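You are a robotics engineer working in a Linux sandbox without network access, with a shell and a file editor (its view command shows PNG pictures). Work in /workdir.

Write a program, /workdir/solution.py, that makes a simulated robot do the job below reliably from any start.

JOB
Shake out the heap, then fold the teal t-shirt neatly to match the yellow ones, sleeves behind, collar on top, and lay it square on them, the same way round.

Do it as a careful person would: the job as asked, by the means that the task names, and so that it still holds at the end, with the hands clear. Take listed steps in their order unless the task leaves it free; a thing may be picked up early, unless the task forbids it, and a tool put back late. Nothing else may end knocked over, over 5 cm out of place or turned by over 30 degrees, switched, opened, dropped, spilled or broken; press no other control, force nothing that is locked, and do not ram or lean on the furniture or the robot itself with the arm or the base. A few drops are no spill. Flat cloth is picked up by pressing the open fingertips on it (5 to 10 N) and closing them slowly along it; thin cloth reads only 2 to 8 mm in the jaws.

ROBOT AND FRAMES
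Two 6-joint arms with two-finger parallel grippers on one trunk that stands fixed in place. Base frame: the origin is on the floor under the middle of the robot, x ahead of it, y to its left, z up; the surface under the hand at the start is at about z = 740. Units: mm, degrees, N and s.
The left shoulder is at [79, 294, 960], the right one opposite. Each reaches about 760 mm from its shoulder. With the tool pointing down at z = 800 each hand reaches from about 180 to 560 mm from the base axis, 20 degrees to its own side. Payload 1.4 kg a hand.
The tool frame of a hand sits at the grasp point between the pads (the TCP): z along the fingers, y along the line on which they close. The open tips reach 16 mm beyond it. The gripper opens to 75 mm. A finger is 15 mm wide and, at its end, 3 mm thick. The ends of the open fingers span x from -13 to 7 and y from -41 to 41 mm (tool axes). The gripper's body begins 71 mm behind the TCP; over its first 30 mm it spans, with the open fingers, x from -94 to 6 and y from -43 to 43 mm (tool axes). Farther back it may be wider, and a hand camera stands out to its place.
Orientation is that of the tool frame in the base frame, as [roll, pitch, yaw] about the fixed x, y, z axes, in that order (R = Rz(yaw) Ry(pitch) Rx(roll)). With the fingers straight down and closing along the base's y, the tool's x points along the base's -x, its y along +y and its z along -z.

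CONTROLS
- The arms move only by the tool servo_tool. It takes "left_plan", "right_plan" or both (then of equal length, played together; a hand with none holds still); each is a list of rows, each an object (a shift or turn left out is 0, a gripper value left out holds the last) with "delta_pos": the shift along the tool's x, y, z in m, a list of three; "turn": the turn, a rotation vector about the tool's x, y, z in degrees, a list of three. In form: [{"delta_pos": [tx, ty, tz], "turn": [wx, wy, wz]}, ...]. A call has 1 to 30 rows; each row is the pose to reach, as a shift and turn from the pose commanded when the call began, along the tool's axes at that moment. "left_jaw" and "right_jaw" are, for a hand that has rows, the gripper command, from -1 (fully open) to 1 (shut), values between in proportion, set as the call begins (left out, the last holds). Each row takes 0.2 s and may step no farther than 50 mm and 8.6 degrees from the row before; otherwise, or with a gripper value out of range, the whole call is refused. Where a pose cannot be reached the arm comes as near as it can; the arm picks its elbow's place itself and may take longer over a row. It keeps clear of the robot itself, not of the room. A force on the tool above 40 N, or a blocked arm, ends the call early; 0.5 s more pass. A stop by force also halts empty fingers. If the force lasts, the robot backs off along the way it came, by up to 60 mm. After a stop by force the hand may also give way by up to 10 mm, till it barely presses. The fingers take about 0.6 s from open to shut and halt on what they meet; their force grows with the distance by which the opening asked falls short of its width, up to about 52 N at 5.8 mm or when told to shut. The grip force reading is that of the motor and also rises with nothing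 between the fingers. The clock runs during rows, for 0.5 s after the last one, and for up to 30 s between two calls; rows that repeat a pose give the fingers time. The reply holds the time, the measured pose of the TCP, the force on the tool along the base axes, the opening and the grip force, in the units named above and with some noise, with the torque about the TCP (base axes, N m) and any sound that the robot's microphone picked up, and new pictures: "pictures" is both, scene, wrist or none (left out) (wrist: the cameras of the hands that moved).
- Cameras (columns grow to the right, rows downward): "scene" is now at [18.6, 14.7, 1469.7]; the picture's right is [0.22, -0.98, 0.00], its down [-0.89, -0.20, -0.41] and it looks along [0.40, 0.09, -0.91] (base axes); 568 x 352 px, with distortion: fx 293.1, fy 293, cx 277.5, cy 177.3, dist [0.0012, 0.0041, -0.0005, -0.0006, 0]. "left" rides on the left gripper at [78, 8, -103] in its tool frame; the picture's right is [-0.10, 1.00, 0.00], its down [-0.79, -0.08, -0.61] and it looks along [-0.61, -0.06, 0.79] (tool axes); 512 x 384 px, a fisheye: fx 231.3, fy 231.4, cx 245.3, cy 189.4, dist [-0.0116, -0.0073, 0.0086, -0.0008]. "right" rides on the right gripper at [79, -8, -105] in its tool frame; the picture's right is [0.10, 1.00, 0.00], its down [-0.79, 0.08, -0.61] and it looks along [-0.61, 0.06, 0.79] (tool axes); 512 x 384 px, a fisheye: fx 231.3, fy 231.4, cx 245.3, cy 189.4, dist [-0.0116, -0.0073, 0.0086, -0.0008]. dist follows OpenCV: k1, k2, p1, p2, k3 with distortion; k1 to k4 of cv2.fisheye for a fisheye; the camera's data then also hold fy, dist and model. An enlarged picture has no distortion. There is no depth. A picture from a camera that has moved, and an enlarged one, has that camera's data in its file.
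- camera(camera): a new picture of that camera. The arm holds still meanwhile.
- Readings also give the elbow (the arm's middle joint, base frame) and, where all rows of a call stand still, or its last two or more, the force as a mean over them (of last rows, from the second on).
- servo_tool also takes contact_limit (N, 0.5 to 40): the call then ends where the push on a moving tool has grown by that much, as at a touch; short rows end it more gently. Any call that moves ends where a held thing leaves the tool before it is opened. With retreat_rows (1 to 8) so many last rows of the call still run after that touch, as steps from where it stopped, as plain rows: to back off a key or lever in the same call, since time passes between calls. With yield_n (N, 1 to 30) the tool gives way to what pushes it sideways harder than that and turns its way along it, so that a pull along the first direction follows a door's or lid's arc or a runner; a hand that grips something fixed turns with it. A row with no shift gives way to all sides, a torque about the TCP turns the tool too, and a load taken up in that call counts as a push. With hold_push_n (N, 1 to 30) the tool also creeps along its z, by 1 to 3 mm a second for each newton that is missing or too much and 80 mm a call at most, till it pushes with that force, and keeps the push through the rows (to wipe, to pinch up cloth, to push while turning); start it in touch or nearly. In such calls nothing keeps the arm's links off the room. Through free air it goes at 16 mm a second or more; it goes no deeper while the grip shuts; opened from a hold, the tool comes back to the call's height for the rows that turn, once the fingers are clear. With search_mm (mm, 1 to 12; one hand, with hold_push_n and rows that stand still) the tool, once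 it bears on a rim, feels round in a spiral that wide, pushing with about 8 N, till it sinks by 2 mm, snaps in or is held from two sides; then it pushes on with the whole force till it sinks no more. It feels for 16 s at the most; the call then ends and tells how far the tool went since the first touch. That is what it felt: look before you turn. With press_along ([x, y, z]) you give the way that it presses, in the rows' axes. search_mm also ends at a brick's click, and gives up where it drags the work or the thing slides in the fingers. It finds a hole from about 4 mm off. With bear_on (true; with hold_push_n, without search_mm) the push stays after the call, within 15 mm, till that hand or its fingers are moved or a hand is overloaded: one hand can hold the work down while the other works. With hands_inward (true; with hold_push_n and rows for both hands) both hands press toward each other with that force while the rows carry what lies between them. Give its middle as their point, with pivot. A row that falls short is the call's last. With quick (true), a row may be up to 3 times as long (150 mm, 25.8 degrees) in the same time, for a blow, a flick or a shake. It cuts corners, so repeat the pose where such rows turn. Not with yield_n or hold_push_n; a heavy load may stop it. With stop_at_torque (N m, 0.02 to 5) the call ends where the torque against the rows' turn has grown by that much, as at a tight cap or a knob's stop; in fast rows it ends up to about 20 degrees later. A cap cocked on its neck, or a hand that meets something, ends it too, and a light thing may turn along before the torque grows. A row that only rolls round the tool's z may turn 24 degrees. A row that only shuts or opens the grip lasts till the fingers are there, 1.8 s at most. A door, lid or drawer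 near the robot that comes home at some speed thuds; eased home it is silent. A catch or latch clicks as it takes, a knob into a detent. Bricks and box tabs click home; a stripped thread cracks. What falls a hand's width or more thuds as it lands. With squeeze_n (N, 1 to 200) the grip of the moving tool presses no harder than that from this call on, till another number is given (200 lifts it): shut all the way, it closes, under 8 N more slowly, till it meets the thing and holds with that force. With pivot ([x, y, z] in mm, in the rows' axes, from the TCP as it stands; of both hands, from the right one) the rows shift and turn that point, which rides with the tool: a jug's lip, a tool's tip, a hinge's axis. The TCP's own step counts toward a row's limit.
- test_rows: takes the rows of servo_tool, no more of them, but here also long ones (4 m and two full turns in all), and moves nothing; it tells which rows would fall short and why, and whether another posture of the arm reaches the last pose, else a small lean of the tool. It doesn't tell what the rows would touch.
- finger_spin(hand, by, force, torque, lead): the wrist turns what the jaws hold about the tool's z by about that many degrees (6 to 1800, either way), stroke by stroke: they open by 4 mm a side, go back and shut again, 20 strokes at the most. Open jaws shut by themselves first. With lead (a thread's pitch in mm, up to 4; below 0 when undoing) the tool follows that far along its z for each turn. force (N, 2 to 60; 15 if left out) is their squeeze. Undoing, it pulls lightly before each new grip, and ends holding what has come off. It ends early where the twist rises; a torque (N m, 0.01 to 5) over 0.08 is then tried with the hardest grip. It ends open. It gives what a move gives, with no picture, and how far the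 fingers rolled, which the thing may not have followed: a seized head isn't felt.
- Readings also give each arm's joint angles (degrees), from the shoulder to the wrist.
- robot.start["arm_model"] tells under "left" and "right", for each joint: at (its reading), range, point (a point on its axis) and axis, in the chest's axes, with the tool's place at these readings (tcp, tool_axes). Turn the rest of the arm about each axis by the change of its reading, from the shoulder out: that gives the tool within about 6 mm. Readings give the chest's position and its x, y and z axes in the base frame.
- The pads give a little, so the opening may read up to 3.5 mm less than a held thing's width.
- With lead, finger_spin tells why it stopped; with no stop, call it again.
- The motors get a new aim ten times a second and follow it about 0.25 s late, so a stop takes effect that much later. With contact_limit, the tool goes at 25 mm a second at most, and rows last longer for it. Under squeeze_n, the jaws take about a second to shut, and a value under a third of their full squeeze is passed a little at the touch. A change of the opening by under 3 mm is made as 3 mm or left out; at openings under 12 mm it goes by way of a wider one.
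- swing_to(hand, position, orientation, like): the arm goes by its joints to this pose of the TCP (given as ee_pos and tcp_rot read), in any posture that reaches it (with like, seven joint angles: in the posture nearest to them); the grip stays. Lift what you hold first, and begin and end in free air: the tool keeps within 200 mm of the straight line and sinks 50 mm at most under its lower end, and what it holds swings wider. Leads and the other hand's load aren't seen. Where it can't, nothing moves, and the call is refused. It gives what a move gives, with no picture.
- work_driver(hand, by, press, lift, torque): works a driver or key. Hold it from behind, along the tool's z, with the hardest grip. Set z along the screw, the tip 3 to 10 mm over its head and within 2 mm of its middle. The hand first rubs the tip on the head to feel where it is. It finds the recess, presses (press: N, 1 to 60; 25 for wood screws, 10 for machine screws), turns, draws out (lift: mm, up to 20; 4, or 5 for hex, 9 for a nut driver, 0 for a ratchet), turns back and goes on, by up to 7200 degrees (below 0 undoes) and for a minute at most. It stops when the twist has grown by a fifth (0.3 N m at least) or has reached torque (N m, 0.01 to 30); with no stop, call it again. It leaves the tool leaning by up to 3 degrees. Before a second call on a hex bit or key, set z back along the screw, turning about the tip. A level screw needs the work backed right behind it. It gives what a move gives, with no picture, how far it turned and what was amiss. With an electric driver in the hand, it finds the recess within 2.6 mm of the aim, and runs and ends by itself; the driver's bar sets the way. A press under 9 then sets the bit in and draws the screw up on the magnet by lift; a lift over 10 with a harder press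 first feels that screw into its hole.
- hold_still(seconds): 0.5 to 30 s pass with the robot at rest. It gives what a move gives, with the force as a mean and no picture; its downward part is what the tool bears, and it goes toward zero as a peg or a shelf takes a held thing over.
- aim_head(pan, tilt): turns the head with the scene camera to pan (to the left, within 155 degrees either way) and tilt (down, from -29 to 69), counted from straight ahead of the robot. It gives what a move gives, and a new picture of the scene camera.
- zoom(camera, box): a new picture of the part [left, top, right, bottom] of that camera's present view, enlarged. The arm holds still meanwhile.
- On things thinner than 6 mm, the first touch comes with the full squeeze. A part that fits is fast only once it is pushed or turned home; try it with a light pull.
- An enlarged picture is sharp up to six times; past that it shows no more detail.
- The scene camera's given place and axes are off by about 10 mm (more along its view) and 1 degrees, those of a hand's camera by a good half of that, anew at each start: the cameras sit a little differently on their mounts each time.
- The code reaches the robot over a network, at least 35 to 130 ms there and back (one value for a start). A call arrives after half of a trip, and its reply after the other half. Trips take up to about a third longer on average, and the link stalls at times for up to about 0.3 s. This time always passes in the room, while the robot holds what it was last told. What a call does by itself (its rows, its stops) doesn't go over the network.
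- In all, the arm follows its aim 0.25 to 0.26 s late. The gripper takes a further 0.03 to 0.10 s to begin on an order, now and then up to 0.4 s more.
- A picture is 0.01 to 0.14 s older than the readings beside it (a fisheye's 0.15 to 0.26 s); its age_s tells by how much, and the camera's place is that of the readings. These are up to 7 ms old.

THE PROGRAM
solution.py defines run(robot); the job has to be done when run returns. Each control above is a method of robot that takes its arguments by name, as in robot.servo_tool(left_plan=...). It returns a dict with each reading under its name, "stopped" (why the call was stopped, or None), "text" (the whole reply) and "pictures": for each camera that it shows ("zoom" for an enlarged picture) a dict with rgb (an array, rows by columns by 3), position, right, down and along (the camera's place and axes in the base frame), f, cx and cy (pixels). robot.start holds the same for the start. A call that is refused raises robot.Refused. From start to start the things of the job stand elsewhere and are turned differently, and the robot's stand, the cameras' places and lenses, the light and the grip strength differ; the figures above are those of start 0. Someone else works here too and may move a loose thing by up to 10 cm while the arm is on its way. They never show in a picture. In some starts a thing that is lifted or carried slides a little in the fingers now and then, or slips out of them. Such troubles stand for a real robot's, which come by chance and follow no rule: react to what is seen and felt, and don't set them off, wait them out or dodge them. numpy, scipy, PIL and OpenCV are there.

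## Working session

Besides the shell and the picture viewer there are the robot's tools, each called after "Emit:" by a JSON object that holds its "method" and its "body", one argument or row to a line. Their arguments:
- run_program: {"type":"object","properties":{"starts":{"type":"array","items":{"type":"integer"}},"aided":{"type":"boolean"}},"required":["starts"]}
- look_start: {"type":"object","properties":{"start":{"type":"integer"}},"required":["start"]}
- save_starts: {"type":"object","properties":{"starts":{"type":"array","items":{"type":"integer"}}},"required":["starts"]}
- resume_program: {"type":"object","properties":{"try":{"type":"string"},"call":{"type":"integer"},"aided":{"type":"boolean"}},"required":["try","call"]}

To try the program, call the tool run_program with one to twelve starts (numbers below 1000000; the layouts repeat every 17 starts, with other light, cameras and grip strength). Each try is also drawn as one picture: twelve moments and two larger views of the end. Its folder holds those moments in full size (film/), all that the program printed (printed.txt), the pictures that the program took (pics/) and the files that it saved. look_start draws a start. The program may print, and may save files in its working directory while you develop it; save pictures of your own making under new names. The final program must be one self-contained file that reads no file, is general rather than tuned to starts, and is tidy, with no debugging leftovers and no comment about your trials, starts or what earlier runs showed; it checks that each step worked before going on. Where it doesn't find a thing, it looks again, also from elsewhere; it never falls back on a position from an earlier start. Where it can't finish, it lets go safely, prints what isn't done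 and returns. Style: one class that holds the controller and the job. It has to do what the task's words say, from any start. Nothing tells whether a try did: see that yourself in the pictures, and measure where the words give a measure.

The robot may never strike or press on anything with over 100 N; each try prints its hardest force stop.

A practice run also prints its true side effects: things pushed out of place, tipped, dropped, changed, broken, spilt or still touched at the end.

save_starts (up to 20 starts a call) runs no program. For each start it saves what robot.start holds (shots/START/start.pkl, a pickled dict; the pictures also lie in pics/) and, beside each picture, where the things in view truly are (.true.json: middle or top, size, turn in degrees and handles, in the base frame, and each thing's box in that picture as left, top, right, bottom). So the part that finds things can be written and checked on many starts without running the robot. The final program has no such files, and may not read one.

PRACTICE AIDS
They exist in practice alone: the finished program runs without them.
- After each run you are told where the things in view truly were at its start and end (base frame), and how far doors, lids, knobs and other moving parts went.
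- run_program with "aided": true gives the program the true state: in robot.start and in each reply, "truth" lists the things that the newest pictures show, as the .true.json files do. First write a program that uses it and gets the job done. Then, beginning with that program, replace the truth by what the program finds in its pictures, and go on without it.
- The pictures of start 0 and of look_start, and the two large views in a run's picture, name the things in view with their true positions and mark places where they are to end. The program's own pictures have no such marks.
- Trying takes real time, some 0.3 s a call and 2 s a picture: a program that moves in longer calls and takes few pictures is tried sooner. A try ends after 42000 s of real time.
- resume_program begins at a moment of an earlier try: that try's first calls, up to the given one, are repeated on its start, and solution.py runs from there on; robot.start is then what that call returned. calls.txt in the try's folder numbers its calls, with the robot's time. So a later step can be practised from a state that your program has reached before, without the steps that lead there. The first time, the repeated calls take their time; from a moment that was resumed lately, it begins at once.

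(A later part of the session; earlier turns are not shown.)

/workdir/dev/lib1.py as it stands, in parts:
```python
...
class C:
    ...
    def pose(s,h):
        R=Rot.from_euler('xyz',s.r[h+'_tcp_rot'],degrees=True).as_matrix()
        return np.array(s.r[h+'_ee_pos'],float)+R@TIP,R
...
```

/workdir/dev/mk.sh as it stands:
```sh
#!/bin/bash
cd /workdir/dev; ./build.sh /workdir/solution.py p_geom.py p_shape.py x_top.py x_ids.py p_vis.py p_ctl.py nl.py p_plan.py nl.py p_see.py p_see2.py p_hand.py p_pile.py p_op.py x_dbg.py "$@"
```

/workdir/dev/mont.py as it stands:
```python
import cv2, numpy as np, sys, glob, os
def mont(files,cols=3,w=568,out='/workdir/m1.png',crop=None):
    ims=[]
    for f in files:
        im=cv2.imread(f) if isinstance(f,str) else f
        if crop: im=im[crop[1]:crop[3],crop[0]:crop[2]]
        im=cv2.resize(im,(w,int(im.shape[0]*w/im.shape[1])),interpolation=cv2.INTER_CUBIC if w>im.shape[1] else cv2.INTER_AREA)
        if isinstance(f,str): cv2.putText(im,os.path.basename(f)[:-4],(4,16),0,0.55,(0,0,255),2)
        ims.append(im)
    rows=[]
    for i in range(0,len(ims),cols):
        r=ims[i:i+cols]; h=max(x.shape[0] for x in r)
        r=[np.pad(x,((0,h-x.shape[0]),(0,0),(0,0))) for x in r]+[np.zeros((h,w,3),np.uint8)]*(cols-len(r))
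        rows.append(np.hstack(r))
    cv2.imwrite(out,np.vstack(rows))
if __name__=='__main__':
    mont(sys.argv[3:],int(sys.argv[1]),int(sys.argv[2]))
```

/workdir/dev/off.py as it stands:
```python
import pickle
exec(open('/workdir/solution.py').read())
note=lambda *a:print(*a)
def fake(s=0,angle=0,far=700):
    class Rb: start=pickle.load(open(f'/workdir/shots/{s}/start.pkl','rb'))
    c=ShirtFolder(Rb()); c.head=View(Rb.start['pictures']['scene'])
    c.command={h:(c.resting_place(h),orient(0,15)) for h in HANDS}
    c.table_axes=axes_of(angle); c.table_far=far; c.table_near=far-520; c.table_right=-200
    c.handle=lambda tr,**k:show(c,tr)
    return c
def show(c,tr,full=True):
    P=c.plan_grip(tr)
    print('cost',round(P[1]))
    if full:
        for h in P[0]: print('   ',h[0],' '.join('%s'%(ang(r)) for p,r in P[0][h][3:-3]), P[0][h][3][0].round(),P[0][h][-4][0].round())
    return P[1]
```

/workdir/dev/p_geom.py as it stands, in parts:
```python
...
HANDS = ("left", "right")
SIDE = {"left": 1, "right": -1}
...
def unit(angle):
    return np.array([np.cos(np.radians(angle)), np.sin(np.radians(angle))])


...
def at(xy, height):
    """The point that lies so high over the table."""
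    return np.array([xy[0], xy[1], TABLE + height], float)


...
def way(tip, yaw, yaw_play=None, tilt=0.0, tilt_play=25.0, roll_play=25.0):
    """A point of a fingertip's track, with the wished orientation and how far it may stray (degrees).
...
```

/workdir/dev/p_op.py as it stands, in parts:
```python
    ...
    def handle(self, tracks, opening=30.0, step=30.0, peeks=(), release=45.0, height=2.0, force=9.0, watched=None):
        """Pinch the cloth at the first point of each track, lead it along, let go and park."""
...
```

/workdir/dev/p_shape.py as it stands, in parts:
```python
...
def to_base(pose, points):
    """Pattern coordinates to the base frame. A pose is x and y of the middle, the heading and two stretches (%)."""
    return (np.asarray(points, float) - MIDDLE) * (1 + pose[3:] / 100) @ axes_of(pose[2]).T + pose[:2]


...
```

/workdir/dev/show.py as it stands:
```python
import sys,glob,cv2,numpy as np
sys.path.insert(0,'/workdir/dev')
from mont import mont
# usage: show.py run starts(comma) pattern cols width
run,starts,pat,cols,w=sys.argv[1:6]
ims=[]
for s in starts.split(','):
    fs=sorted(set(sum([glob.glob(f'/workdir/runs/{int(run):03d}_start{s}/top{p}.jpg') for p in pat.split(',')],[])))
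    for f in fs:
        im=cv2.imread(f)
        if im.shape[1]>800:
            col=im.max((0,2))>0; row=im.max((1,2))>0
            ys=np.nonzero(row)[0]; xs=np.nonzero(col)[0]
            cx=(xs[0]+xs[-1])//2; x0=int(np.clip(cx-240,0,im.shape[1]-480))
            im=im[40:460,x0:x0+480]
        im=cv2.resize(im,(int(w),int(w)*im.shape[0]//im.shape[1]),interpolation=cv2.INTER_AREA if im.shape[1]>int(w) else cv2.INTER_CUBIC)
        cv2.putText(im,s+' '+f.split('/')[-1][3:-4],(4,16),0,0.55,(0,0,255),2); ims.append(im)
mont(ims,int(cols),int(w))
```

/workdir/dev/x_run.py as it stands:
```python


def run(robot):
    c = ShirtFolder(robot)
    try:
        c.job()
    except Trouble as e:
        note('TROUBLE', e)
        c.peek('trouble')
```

```bash
cd /workdir; for s in 0 9 15 2 3 7 1 5; do echo "== $s"; grep -E "LOOK|TROUBLE|SHORT" runs/014_start$s/log.txt | sed 's/array//g; s/prior.*//' | cut -c1-220; done; python3 dev/show.py 14 0,3,15 '*' 6 290; cp m1.png m2.png;  python3 dev/show.py 14 2,7,5 '*' 7 260
```

```text
== 0
LOOK start [443.   75.6   3.2  -0.6  -0.4] {} gaps 0.4 -1.0 1.0 area 158432 
LOOK turned [403.1  39.9  72.5  -2.6  -3.7] {} gaps 3.0 -20.0 11.0 area 148741 
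LOOK flipped [329.   42.5  85.7  -1.6  -0.5] {1: ([64.9, 72.5])} gaps 1.3 -11.0 5.0 area 107935 
LOOK strip [358.1  34.8  88.6  -2.3   0.1] {1: ([94.8, 84.6]), -1: ([50.6, 62. ])} gaps 1.4 -7.0 4.0 area 62966 
LOOK along [362.1  19.4 150.5   0.    0.3] {1: ([94.8, 71.1]), -1: ([129.7,  15.2])} gaps 1.5 -4.0 7.0 area 64854 
SHORT None ["left hand out of reach, approached as far as the arm can: row 3 (row 3: the arm would meet the robot's body; short by 6.0 mm and 4.0 degrees)"]
SHORT None ["left hand out of reach, approached as far as the arm can: row 1 (row 1: the arm would meet the robot's body; short by 7.0 mm and 0.0 degrees)"]
TROUBLE a hand could not reach its place
== 9
LOOK start [433.9 -37.9  -7.4  -0.2  -0.2] {} gaps 0.4 -1.0 1.0 area 159440 
LOOK turned [411.4  40.3  70.5  -2.   -3. ] {} gaps 3.7 -15.0 15.0 area 150291 
SHORT None ["left hand out of reach, approached as far as the arm can: row 17 (row 17: the arm can't take that pose from this posture; short by 8.0 mm and 1.0 degrees)"]
TROUBLE a hand could not reach its place
== 15
LOOK start [448.   24.   -7.4  -0.2  -0.3] {} gaps 0.5 -2.0 2.0 area 159194 
LOOK turned [412.9  35.4  72.6  -1.9  -4.7] {} gaps 2.5 -8.0 11.0 area 150149 
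LOOK flipped [491.   36.   78.7  -1.5  -0.2] {-1: ([81.4, 69. ])} gaps 2.3 -20.0 12.0 area 110477 
LOOK strip [472.5  36.4  81.1  -0.9   0.1] {1: ([73.3, 63.6]), -1: ([88.4, 77.6])} gaps 1.4 -9.0 10.0 area 66526 
LOOK along [417.2  14.6 176.4  -3.3   0.5] {1: ([50.4, 58.6]), -1: ([116.4,  79.2])} gaps 4.0 -26.0 7.0 area 63022 
TROUBLE no print
== 2
LOOK start [433.3 -40.5 -13.7  -0.1  -0.2] {} gaps 0.5 -2.0 2.0 area 159408 
LOOK turned [404.6  34.5  69.7  -3.5  -3.4] {} gaps 6.7 -25.0 26.0 area 145496 
LOOK flipped [489.4  37.   79.3  -1.9  -0.6] {-1: ([74.4, 71.8])} gaps 1.7 -9.0 7.0 area 109966 
LOOK strip [466.5  39.3  76.6  -1.8   0.2] {1: ([56.5, 40.2]), -1: ([108.2,  75.5])} gaps 2.5 -15.0 16.0 area 61376 
LOOK along [419.1  31.3 163.8  -1.5   0.4] {1: ([35.2, 80.4]), -1: ([120.1,  49.4])} gaps 4.8 -27.0 20.0 area 60433 
TROUBLE no print
== 3
LOOK start [410.5   6.1 -12.4  -0.1  -0.1] {} gaps 0.5 -2.0 2.0 area 158375 
LOOK turned [412.9  38.4  72.5  -1.3  -4.3] {} gaps 1.9 -5.0 7.0 area 151414 
LOOK flipped [330.   41.3  84.6  -2.2  -1.1] {1: ([76.4, 77.1])} gaps 2.0 -22.0 9.0 area 109224 
LOOK strip [349.2  31.4  87.3  -1.7  -0. ] {1: ([93.8, 86. ]), -1: ([54.8, 66.4])} gaps 1.3 -8.0 4.0 area 65385 
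LOOK along [348.1  22.9 145.1   0.1   0.3] {1: ([88.2, 64.2]), -1: ([145.1,  13.3])} gaps 2.1 -19.0 9.0 area 64143 
TROUBLE no print
== 7
LOOK start [462.6 155.8   1.5  -0.1  -0.3] {} gaps 0.5 -1.0 2.0 area 159471 
LOOK turned [406.4  93.8  70.3  -4.1  -3. ] {} gaps 4.4 -17.0 18.0 area 146878 
LOOK flipped [491.8  34.7  80.2  -2.2  -0.6] {-1: ([81.1, 71. ])} gaps 2.5 -19.0 8.0 area 109364 
LOOK strip [483.5  35.7  84.8  -2.7   0.1] {1: ([91.5, 63.3]), -1: ([67.6, 71.6])} gaps 1.7 -19.0 4.0 area 62518 
LOOK along [398.1  28.5 174.9   0.1   0.2] {1: ([63.6, 78.8]), -1: ([97.5, 47.9])} gaps 2.0 -18.0 5.0 area 60500 
LOOK bundle [ 594.8   60.7 -180.1    0.     0.2] {1: ([147.1, 102. ]), -1: ([34. , 38.3]), 0: ([193.6, 144.3])} gaps 11.3 -71.0 8.0 area 30346 
LOOK bundle [595.   59.8 179.7   0.    0.2] {1: ([145.1, 102.2]), -1: ([34.2, 38.6]), 0: ([193.7, 144.1])} gaps 11.2 -71.0 8.0 area 30290 
SHORT None ['left hand out of reach, approached as far as the arm can: row 24 (row 24: joint 6 at its end (1 is at the shoulder); short by 6.0 mm and 4.0 degrees)']
SHORT None ['left hand out of reach, approached as far as the arm can: row 1 (row 1: joint 6 at its end (1 is at the shoulder); short by 10.0 mm and 7.0 degrees)']
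TROUBLE a hand could not reach its place
== 1
LOOK start [396.1 130.4   5.4   0.3   0. ] {} gaps 0.5 -1.0 2.0 area 157826 
LOOK turned [401.1  37.7  70.5  -2.4  -4.3] {} gaps 4.9 -30.0 12.0 area 145836 
SHORT stopped in row 8 (right hand): the held thing left the tool; the commanded pose is now the measured one []
TROUBLE stopped in row 8 (right hand): the held thing left the tool; the commanded pose is now the measured one
== 5
LOOK start [408.6  79.9  -8.1  -0.6  -0.5] {} gaps 0.4 -2.0 1.0 area 157345 
LOOK turned [405.6  40.   73.9  -3.4  -4.8] {} gaps 3.4 -16.0 13.0 area 147622 
LOOK flipped [496.2  37.5  79.5  -2.4  -1.1] {-1: ([70.7, 70.5])} gaps 1.9 -8.0 11.0 area 107678 
LOOK strip [477.4  36.3  78.5  -2.5   0.3] {1: ([70., 34.]), -1: ([89.4, 84.1])} gaps 2.7 -13.0 12.0 area 59708 
LOOK along [418.3  17.5 174.5  -2.6   0.4] {1: ([50.4, 73.9]), -1: ([109.4,  47.1])} gaps 4.5 -22.0 26.0 area 58774 
LOOK bundle [444.4  49.1  -1.7  -4.2  -0.6] {1: ([101.8,  44.5]), -1: ([ -2.1, 150.5]), 0: ([208.4, 222.2])} gaps 4.5 -23.0 7.0 area 33152 
LOOK bundle [444.6  48.7  -1.6  -4.1  -0.6] {1: ([102.7,  44.7]), -1: ([ -1. , 148.3]), 0: ([208.2, 222.8])} gaps 4.5 -23.0 8.0 area 33100 
TROUBLE no print
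```

View /workdir/m2.png

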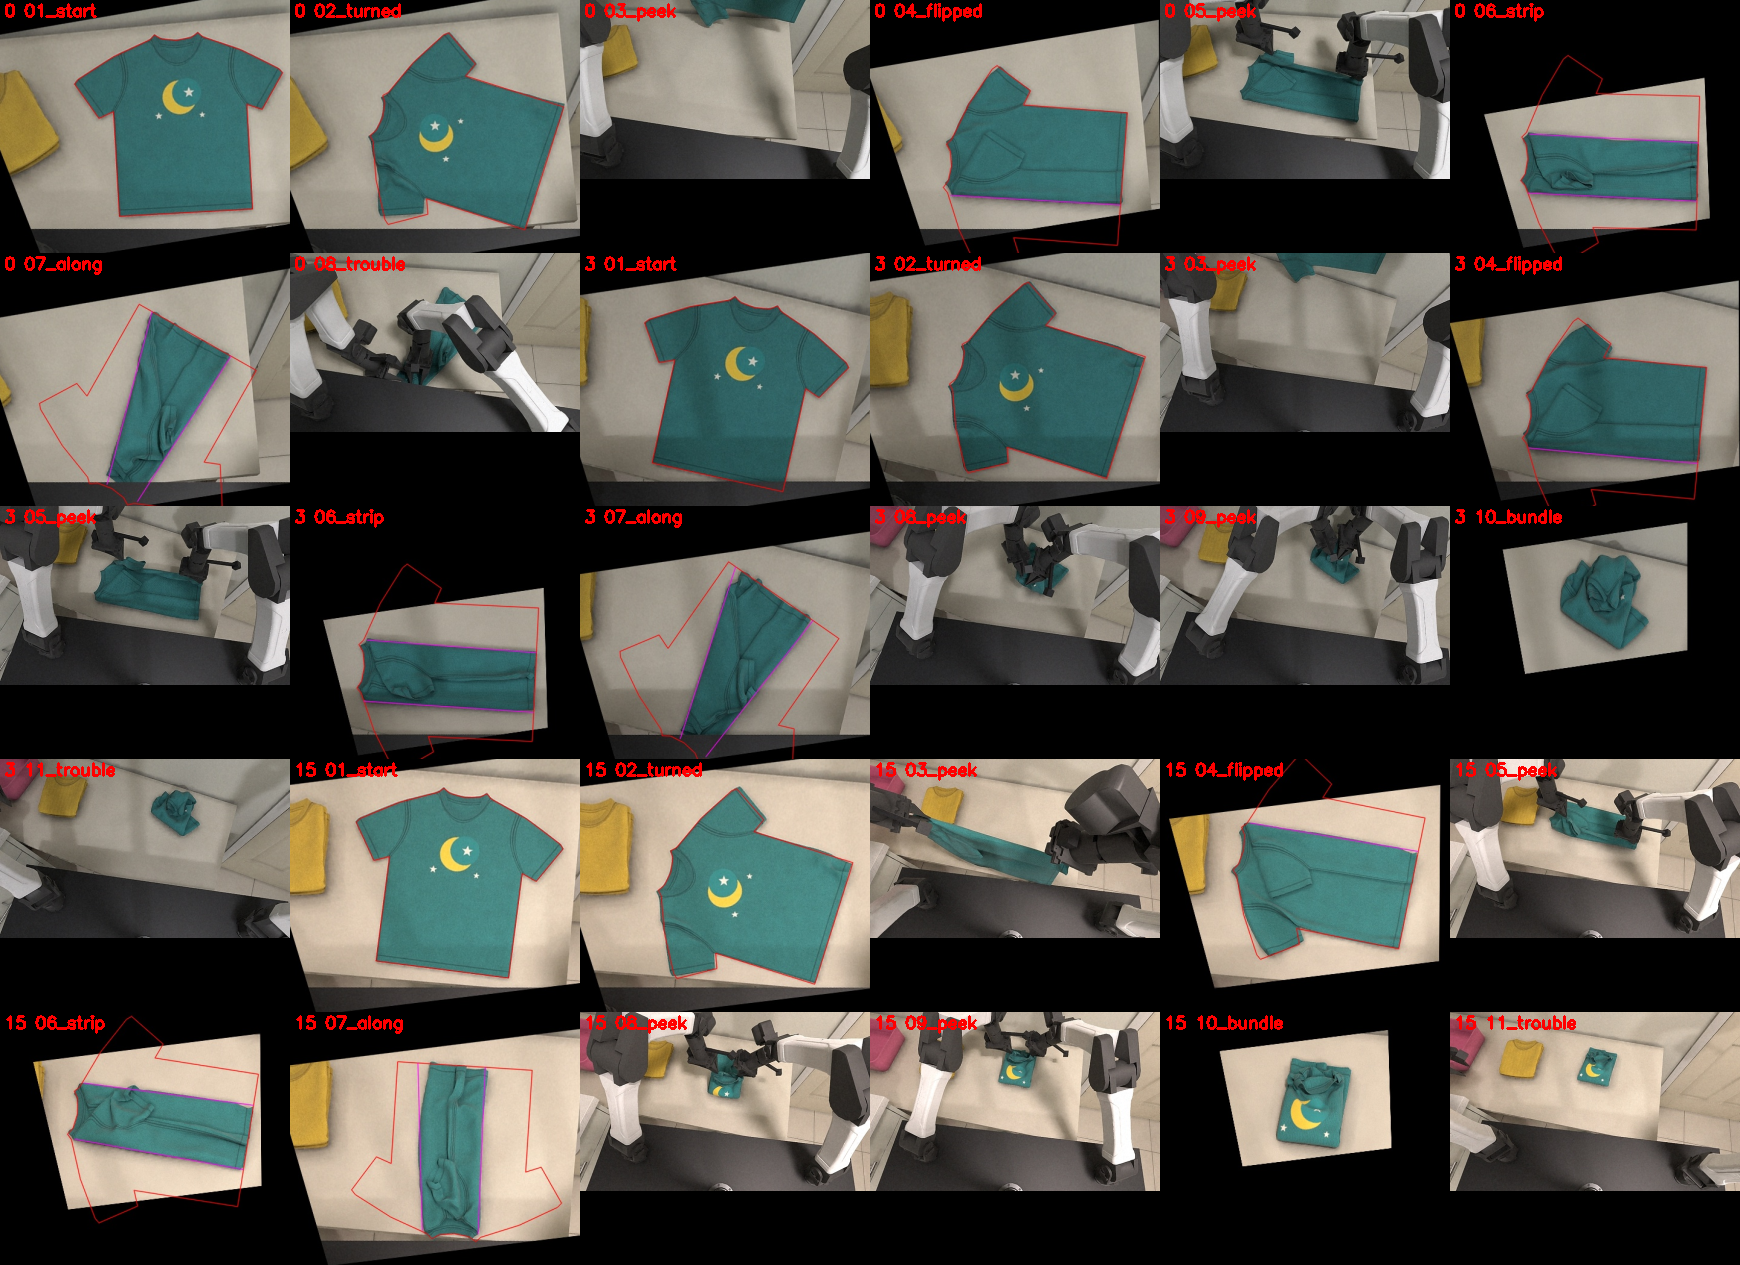

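View /workdir/m1.png

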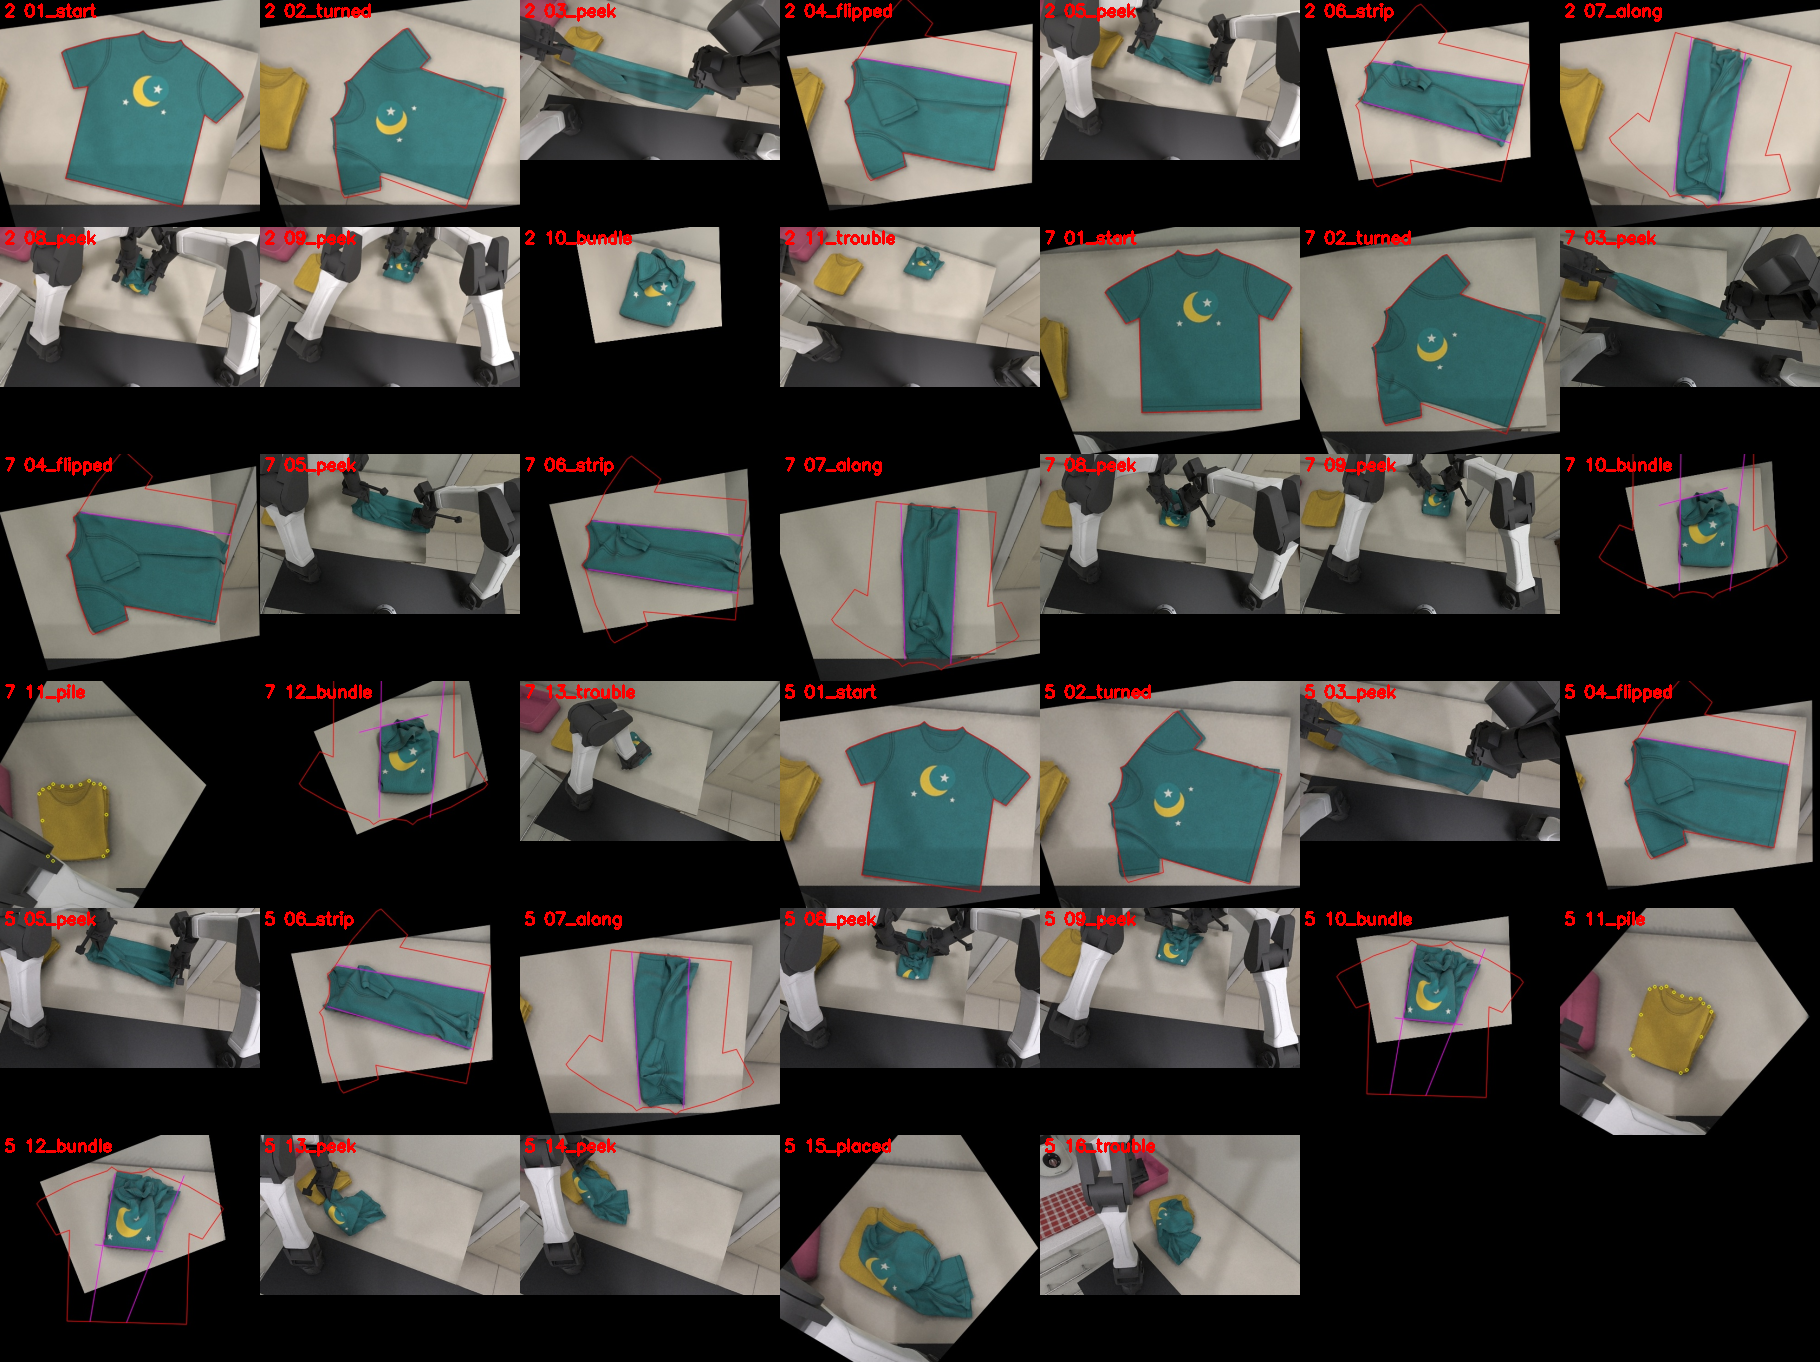

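```bash
cd /workdir; for s in 15 5 3 7; do echo "== $s"; grep -E "LOOK| shut|^end" runs/014_start$s/log.txt | sed -E 's/LOOK ([a-z]+).*/\nLOOK \1/; s/real=[0-9]+//; s/p=\[[^]]*\] d=\[[^]]*\] F=\[[^]]*\]//g' | tr '\n' ' ' | sed 's/LOOK/\nLOOK/g'; echo; done; tail -22 runs/014_start1/log.txt | cut -c1-330; python3 dev/mont.py 3 600 runs/014_start5/top1[345]*.jpg
```

```text
== 15
 
LOOK start  shut t=24.7  | l  w=2.8 | r  w=4.4 end t=30.1  | l  w=1.8 | r  w=4.1  
LOOK turned  shut t=48.4  | r  w=3.9 | l  w=3.7 end t=57.6  | r  w=3.9 | l  w=3.7  
LOOK flipped  shut t=75.5  | r  w=3.7 | l  w=2.3 end t=80.5  | r  w=3.7 | l  w=2.3  
LOOK strip  shut t=99.8  | l  w=3.2 | r  w=2.5 end t=104.8  | l  w=3.0 | r  w=2.3  
LOOK along  shut t=124.0  | l  w=1.2 | r  w=3.2  shut t=134.4  | l  w=2.3 end t=140.9  | l  w=2.3 | r  w=3.2 
== 5
 
LOOK start  shut t=25.6  | l  w=0.3 | r  w=4.3  shut t=36.9  | l  w=3.5 end t=41.4  | l  w=3.2 | r  w=4.1  
LOOK turned  shut t=60.4  | r  w=4.6 | l  w=3.0 end t=69.9  | r  w=4.6 | l  w=3.0  
LOOK flipped  shut t=88.6  | r  w=2.7 | l  w=3.5 end t=94.4  | r  w=2.4 | l  w=3.5  
LOOK strip  shut t=113.1  | l  w=0.0 | r  w=0.0  shut t=124.0  | l  w=3.0 | r  w=4.9 end t=129.4  | l  w=2.7 | r  w=4.6  
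LOOK along  shut t=148.7  | l  w=3.2 | r  w=3.0 end t=155.8  | l  w=3.2 | r  w=3.0  
LOOK bundle  
LOOK bundle  shut t=178.3  | l  w=3.8 end t=187.9  | l  w=3.8 
== 3
 
LOOK start  shut t=24.1  | l  w=2.8 | r  w=3.4 end t=28.9  | l  w=2.2 | r  w=3.4  
LOOK turned  shut t=47.3  | r  w=3.1 | l  w=3.7 end t=56.7  | r  w=3.1 | l  w=3.4  
LOOK flipped  shut t=74.6  | r  w=3.1 | l  w=1.9 end t=79.8  | r  w=3.1 | l  w=1.9  
LOOK strip  shut t=96.8  | l  w=2.5 | r  w=3.1 end t=101.2  | l  w=2.5 | r  w=2.8  
LOOK along  shut t=121.2  | l  w=1.2 | r  w=3.4  shut t=126.9  | l  w=0.9  shut t=133.3  | l  w=2.5 end t=139.9  | l  w=2.5 | r  w=2.8 
== 7
 
LOOK start  shut t=25.2  | l  w=2.3 | r  w=3.5 end t=29.7  | l  w=2.2 | r  w=2.9  
LOOK turned  shut t=48.4  | r  w=3.5 | l  w=3.9 end t=57.6  | r  w=3.4 | l  w=3.6  
LOOK flipped  shut t=76.1  | r  w=3.6 | l  w=1.7 end t=81.1  | r  w=3.2 | l  w=1.7  
LOOK strip  shut t=100.0  | l  w=3.2 | r  w=4.3 end t=104.8  | l  w=3.2 | r  w=3.8  
LOOK along  shut t=124.3  | l  w=3.6 | r  w=2.9 end t=131.0  | l  w=3.2 | r  w=2.5  
LOOK bundle  
LOOK bundle  shut t=153.8  | l  w=3.4 
LOOK start [396.1 130.4   5.4   0.3   0. ] {} gaps 0.5 -1.0 2.0 area 157826 prior None
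  truth {'centre': [412.0, 133.0, 742.0], 'top_z': 748.0, 'own_corners': [[165.0, 276.0, 742.0], [197.0, -55.0, 742.0], [550.0, -108.0, 743.0], [502.0, 395.0, 743.0]], 'lies_open': 1.0, 'neck': [614.0, 152.0, 742.0]}
plan 3 {'left': ['-5/10/0', '7/5/0', '18/5/0', '29/5/0', '40/5/0', '51/5/0', '62/5/0'], 'right': ['-5/-15/0', '7/-10/0', '18/-5/0', '29/0/0', '40/0/0', '51/0/0', '62/0/0']}
  aim l (array([ 0.5,  0.9, -0.5]), array([1.1, 1.3, 1. ])) (np.float64(0.9541984732824428), 131)
  aim r (array([-1.4,  6.7, -1.5]), array([-1.2, -3.1,  0.1])) (np.float64(0.9914529914529915), 117)
 low t=18.2 real=38 | l p=[544 294 757] d=[ 5  0 14] F=[0 2 3] w=30.2 | r p=[239 -18 748] d=[ 0 -3  5] F=[-4 -3  3] w=30.2
 press t=19.4 real=56 | l p=[540 295 741] d=[22  1 44] F=[-8  0 14] w=30.2 | r p=[239 -18 746] d=[ 4  7 22] F=[-3 -4 11] w=30.2
 shut t=25.0 real=167 | l p=[540 295 741] d=[22  1 44] F=[-6  0 14] w=2.2 | r p=[237 -17 746] d=[ 3  8 22] F=[-1 -4 11] w=2.0
   off {'left': array([-1.4,  1. ,  0.9]), 'right': array([-2.2,  0.4,  5. ])}
end t=29.3 real=251 | l p=[313 232 742] d=[-3 -1 -1] F=[ 4  0 -1] w=2.0 | r p=[ 477 -165  748] d=[0 8 3] F=[-9 -3  3] w=1.9
LOOK turned [401.1  37.7  70.5  -2.4  -4.3] {} gaps 4.9 -30.0 12.0 area 145836 prior None
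  truth {'centre': [409.0, 54.0, 742.0], 'top_z': 759.0, 'own_corners': [[196.0, -113.0, 742.0], [490.0, -187.0, 712.0], [671.0, 76.0, 742.0], [217.0, 240.0, 741.0]], 'lies_open': 0.97, 'neck': [464.0, 245.0, 742.0]}
plan 19 {'right': ['70/5/0', '70/5/-10', '70/5/-20', '78/10/-30', '85/15/-40', '85/10/-30', '85/5/-20', '85/5/-10', '85/5/0', '85/5/0', '85/5/0'], 'left': ['70/0/0', '70/0/-10', '70/0/-20', '78/-5/-30', '85/-10/-40', '85/-5/-30', '85/0/-20', '85/0/-10', '85/0/0', '85/0/0', '85/0/0']}
  aim r (array([ 2. ,  4.4, -0.5]), array([ 1.7, -1.7,  0.3])) (np.float64(0.8466257668711656), 163)
  aim l (array([-1.2,  1.7, -1. ]), array([-1.5,  0.6,  1.5])) (np.float64(0.7028112449799196), 249)
 low t=40.9 real=307 | r p=[ 422 -166  750] d=[5 1 8] F=[1 1 3] w=29.6 | l p=[539 175 750] d=[-1  6  7] F=[-9  2  1] w=29.5
 press t=42.1 real=320 | r p=[ 417 -167  741] d=[16  5 25] F=[-3 -1 12] w=29.5 | l p=[538 174 740] d=[17 -1 36] F=[-10   4  11] w=29.5
 shut t=47.7 real=431 | r p=[ 414 -167  741] d=[13  5 25] F=[-4 -2 12] w=1.9 | l p=[539 171 740] d=[19 -3 36] F=[-2  1  9] w=3.1
   off {'right': array([-4.1, -2.2,  0. ]), 'left': array([-1.2, -2.1, -1.1])}
SHORT stopped in row 8 (right hand): the held thing left the tool; the commanded pose is now the measured one []
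TROUBLE stopped in row 8 (right hand): the held thing left the tool; the commanded pose is now the measured one
```

View /workdir/m1.png

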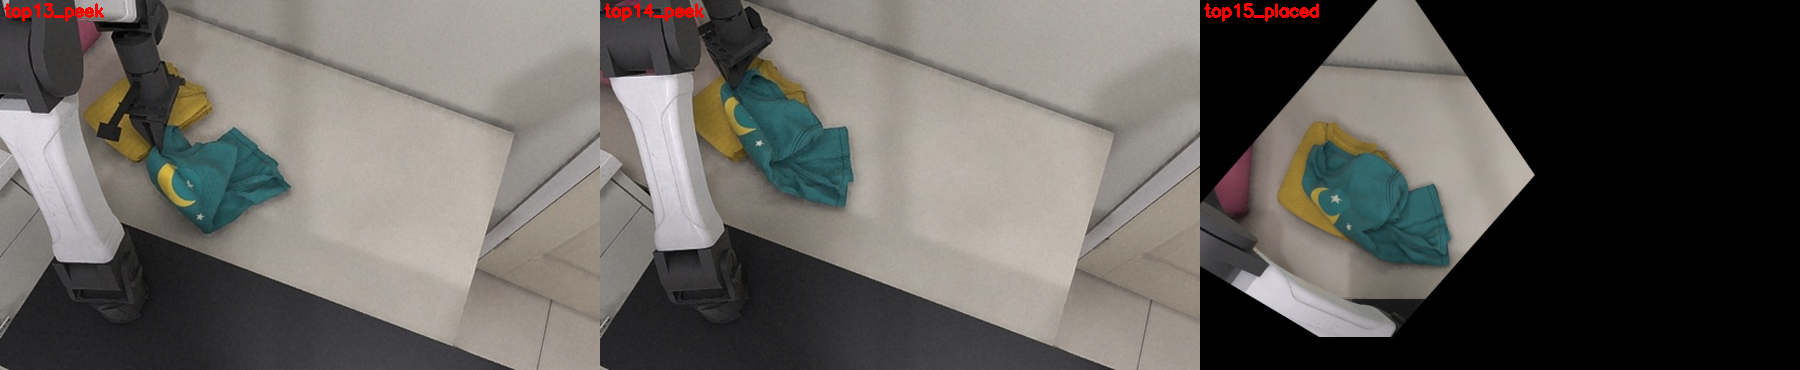

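```bash
cd /workdir/dev; cat > x_j1.py <<'E'

    def halve(self, pose, goal, crease=215, v=150, top=250, travel=250, peeks=(), opening=30):
        """Lift the open shirt along its waist and lay it down with the lower half underneath."""
        first, end = to_base(pose, (crease, 0)), to_base(goal, (crease, 0))
        ahead = unit(goal[2])
        start = end + travel * ahead
        path = [(first, pose[2], 70), (first, pose[2], 160), (first, pose[2], top)]
        path += [(first + (start - first) * s, pose[2] + (goal[2] - pose[2]) * s, top + 10) for s in (1 / 3, 2 / 3, 1)]
        path += [(end + d * travel * ahead, goal[2], z * top) for d, z in ((0.9, 0.88), (0.62, 0.62), (0.35, 0.37), (0.12, 0.14), (0, 0.035))]
        tracks = {}
        for hand in HANDS:
            tracks[hand] = [way(at(to_base(pose, (crease, SIDE[hand] * v)), 0), pose[2] + 90, 6, roll_play=1)]
            tracks[hand] += [way(at(c + SIDE[hand] * (v + 3) * unit(a + 90), z), a + 90, 12, roll_play=40 if z > 20 else 12) for c, a, z in path]
        self.handle(tracks, peeks=peeks, release=35, opening=opening)

    def zigzag(self, pose, side, pile, level, us=(232, 405), width=100, half=90, peeks=(), opening=30, force=9, over=0):
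        """pile: x, y, heading of the place; level: its height"""
        mid = (us[0] + us[1]) / 2
        first = to_base(pose, (mid, side * width))
        along, across = unit(pile[2]), side * unit(pile[2] + 90)
        centre = pile[:2] + (mid - 215 - 114) * along
        top = 350 + level
        start = centre + 85 * across
        path = [(first, pose[2], 70), (first, pose[2], 180), (first, pose[2], 300)]
        path += [(first + (start - first) * s, pose[2] + (pile[2] - pose[2]) * s, top + 15 * (s < 1)) for s in (1 / 3, 2 / 3, 1)]
        path += [(centre + b * across, pile[2], level + z) for b, z in ((0, 265), (-half - over, 178), (-half - over, 160), (0, 92), (half - 25, 32), (half, 10))]
        tracks = {}
        for hand, u, st in (('right', us[0], -2), ('left', us[1], 2)):
            tracks[hand] = [way(at(to_base(pose, (u, side * width)), 1), pose[2], 8, roll_play=1)]
            tracks[hand] += [way(at(c + (u + st - mid) * unit(a), z), a, 14, roll_play=40 if z > level + 20 else 25, tilt_play=35) for c, a, z in path]
        self.handle(tracks, peeks=peeks, release=35, opening=opening, height=4, force=force)
E
./mk.sh x_b1.py x_b2.py x_j1.py x_run.py
cat > o4.py <<'E'
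exec(open('off.py').read())
c=fake()
P=lambda x,y,a:np.array([x,y,a,0,0.])
c.handle=lambda tr,**k:show(c,tr)
for a,x,y in ((0,330,-40),(30,350,-80),(50,370,-110),(70,400,-130),(85,420,-130)):
    print('halve',a); c.halve(P(440,40,0),P(x,y,a))
    for side in (1,-1):
        print(' zig side',side); c.zigzag(P(x,y,a),side,np.array([410,220,15.]),42)
E
time python3 o4.py
```

```text
halve 0
cost 33
    l -90/5/0 -90/5/0 -90/5/0 -90/5/10 -90/5/20 -90/5/20 -90/5/30 -90/5/20 -90/5/10 -90/5/0 -90/5/0 -90/5/0 [440. 190. 740.] [330. 113. 749.]
    r -90/-10/0 -90/-10/0 -90/-10/0 -90/-15/0 -90/-10/10 -90/-5/20 -90/-5/20 -90/-5/10 -90/0/0 -90/0/0 -90/0/0 -90/0/0 [ 440. -110.  740.] [ 330. -193.  749.]
 zig side 1
cost 43
    r 0/25/0 0/25/0 0/25/10 0/30/20 5/40/30 10/45/40 15/45/50 15/30/40 15/20/30 15/15/30 15/15/30 15/15/30 15/15/30 [347.  60. 741.] [291. 281. 792.]
    l 0/15/0 0/20/0 0/25/0 0/35/-10 5/45/-10 10/40/-10 15/35/-10 15/25/-10 15/15/-10 15/10/-10 15/5/-10 15/5/-10 15/5/-10 [520.  60. 741.] [462. 327. 792.]
 zig side -1
cost 62
    r 0/35/0 0/30/0 0/25/0 0/25/10 5/30/20 10/35/20 15/35/30 15/30/30 15/35/30 15/30/30 15/25/20 15/20/10 15/15/0 [ 347. -140.  741.] [338. 107. 792.]
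    l -10/40/0 -10/40/-10 0/40/-20 0/50/-30 5/55/-30 10/45/-30 15/35/-30 15/25/-20 15/15/-10 15/10/-10 15/5/-10 15/0/-10 15/-5/-10 [ 520. -140.  741.] [509. 153. 792.]
halve 30
cost 35
    l -90/5/0 -90/5/0 -90/5/0 -90/5/10 -80/5/10 -70/10/10 -60/10/10 -60/5/10 -60/5/0 -60/5/0 -60/5/0 -60/5/0 [440. 190. 740.] [274.  53. 749.]
    r 90/5/0 90/5/0 90/5/0 90/5/-10 100/0/-20 110/0/-30 120/0/-40 120/0/-30 120/0/-20 120/0/-10 120/0/0 110/0/0 [ 440. -110.  740.] [ 426. -213.  749.]
 zig side 1
cost 43
    r 30/10/0 30/15/0 30/20/10 30/25/20 25/35/30 20/40/40 15/45/50 15/30/40 15/20/30 15/15/30 15/15/30 15/15/30 15/15/30 [315.  15. 741.] [291. 281. 792.]
    l 30/-5/0 30/0/0 30/5/-10 30/15/-20 25/25/-30 20/30/-30 15/35/-20 15/25/-10 15/15/-10 15/10/-10 15/5/-10 15/5/-10 15/5/-10 [465. 102. 741.] [462. 327. 792.]
 zig side -1
cost 79
    r 30/25/0 30/20/0 30/20/0 30/25/10 25/35/20 20/35/20 15/35/30 15/30/30 15/35/30 15/30/30 15/20/20 15/15/10 15/15/0 [ 415. -158.  741.] [338. 107. 792.]
    l 0/40/0 20/30/-20 30/30/-30 30/35/-40 25/35/-50 20/35/-40 15/30/-30 15/20/-20 15/10/-10 15/5/-10 15/0/-10 15/-5/-10 15/-5/-10 [565. -72. 741.] [509. 153. 792.]
halve 50
cost 40
    l -90/5/0 -90/5/0 -90/5/0 -90/5/10 -73/5/10 -57/5/10 -40/10/0 -40/5/0 -40/0/0 -40/0/0 -40/0/0 -40/-5/0 [440. 190. 740.] [253. -12. 749.]
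    r -90/-10/0 -90/-10/0 -90/-10/0 -90/-5/10 -73/0/20 -57/5/40 -40/15/50 -40/15/40 -40/10/30 -40/5/20 -40/5/10 -40/5/0 [ 440. -110.  740.] [ 487. -208.  749.]
 zig side 1
cost 46
    r 50/10/0 50/15/0 50/20/10 50/25/20 38/35/30 27/40/40 15/45/50 15/30/40 15/20/30 15/15/30 15/15/30 15/15/30 15/15/30 [304. -33. 741.] [291. 281. 792.]
    l 50/-5/0 50/0/0 50/5/-10 50/10/-20 38/20/-30 27/30/-20 15/35/-10 15/25/-10 15/15/-10 15/10/-10 15/5/-10 15/5/-10 15/5/-10 [416. 100. 741.] [462. 327. 792.]
 zig side -1
cost 92
    r 50/25/0 50/25/0 50/25/0 50/30/0 38/40/10 27/40/20 15/35/30 15/30/30 15/35/30 15/30/30 15/20/20 15/15/10 15/15/0 [ 458. -161.  741.] [338. 107. 792.]
    l 20/40/0 40/30/-20 50/25/-30 50/25/-40 38/25/-50 27/25/-50 15/25/-40 15/15/-30 15/10/-20 15/5/-10 15/0/-10 15/-5/-10 15/-5/-10 [569. -29. 741.] [509. 153. 792.]
halve 70
cost 47
    l -90/5/0 -90/5/0 -90/5/0 -90/5/10 -67/5/10 -43/5/10 -20/5/0 -20/0/0 -20/0/0 -20/0/0 -20/0/0 -20/-5/0 [440. 190. 740.] [256. -78. 749.]
    r -90/-10/0 -90/-10/0 -90/-10/0 -90/-5/10 -67/5/20 -43/15/40 -30/30/50 -20/30/40 -20/20/30 -20/15/20 -20/10/10 -20/10/0 [ 440. -110.  740.] [ 544. -182.  749.]
 zig side 1
cost 52
    r 70/10/0 70/15/0 70/20/0 70/30/10 52/40/20 33/45/30 15/55/40 15/40/30 15/30/20 15/25/20 15/20/20 15/20/20 15/20/30 [312. -80. 741.] [291. 281. 792.]
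    l 70/-5/0 70/0/0 70/0/-10 70/5/-20 52/15/-30 33/25/-30 15/30/-20 15/20/-10 15/15/-10 15/10/-10 15/5/0 15/5/0 15/5/0 [371.  83. 741.] [462. 327. 792.]
 zig side -1
cost 76
    r 70/10/0 70/15/0 70/25/0 70/35/0 52/45/0 33/45/10 15/45/20 15/40/20 15/35/30 15/30/30 15/20/20 15/15/10 15/15/0 [ 500. -148.  741.] [338. 107. 792.]
    l 90/-20/0 80/-10/-10 70/-5/-20 70/0/-40 52/5/-50 33/15/-50 15/25/-40 15/15/-30 15/10/-20 15/5/-10 15/0/-10 15/-5/-10 15/-5/-10 [559.  14. 741.] [509. 153. 792.]
halve 85
cost 51
    l -90/5/0 -90/5/0 -90/5/0 -90/5/10 -62/5/10 -33/5/0 -5/5/0 -5/0/0 -5/0/0 -5/0/0 -5/0/0 -5/-5/0 [440. 190. 740.] [ 268. -117.  749.]
    r -90/-10/0 -90/-10/0 -90/-10/0 -90/-5/10 -62/5/20 -33/15/40 -15/35/50 -15/35/40 -5/25/30 -5/20/20 -5/15/10 -5/15/0 [ 440. -110.  740.] [ 572. -143.  749.]
 zig side 1
cost 63
    r 85/10/0 85/15/0 85/20/0 85/30/0 62/40/10 38/45/20 15/55/40 15/40/30 15/30/20 15/25/20 15/20/20 15/20/20 15/20/30 [ 322. -104.  741.] [291. 281. 792.]
    l 75/-10/0 75/-5/0 75/-5/-10 75/0/-20 62/10/-30 38/20/-30 15/30/-20 15/20/-10 15/15/-10 15/10/-10 15/5/0 15/5/0 15/5/0 [337.  68. 741.] [462. 327. 792.]
 zig side -1
cost 58
    r 85/10/0 85/15/0 85/25/0 85/35/-10 62/45/-10 38/45/0 15/50/10 15/40/20 15/35/30 15/30/30 15/20/20 15/15/10 15/15/0 [ 521. -122.  741.] [338. 107. 792.]
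    l 85/-5/0 85/-5/-10 85/0/-20 85/5/-30 62/15/-40 38/25/-40 15/25/-40 15/15/-30 15/10/-20 15/5/-10 15/0/-10 15/-5/-10 15/-5/-10 [536.  51. 741.] [509. 153. 792.]
real	0m33.303s
user	0m53.602s
sys	0m1.551s
```

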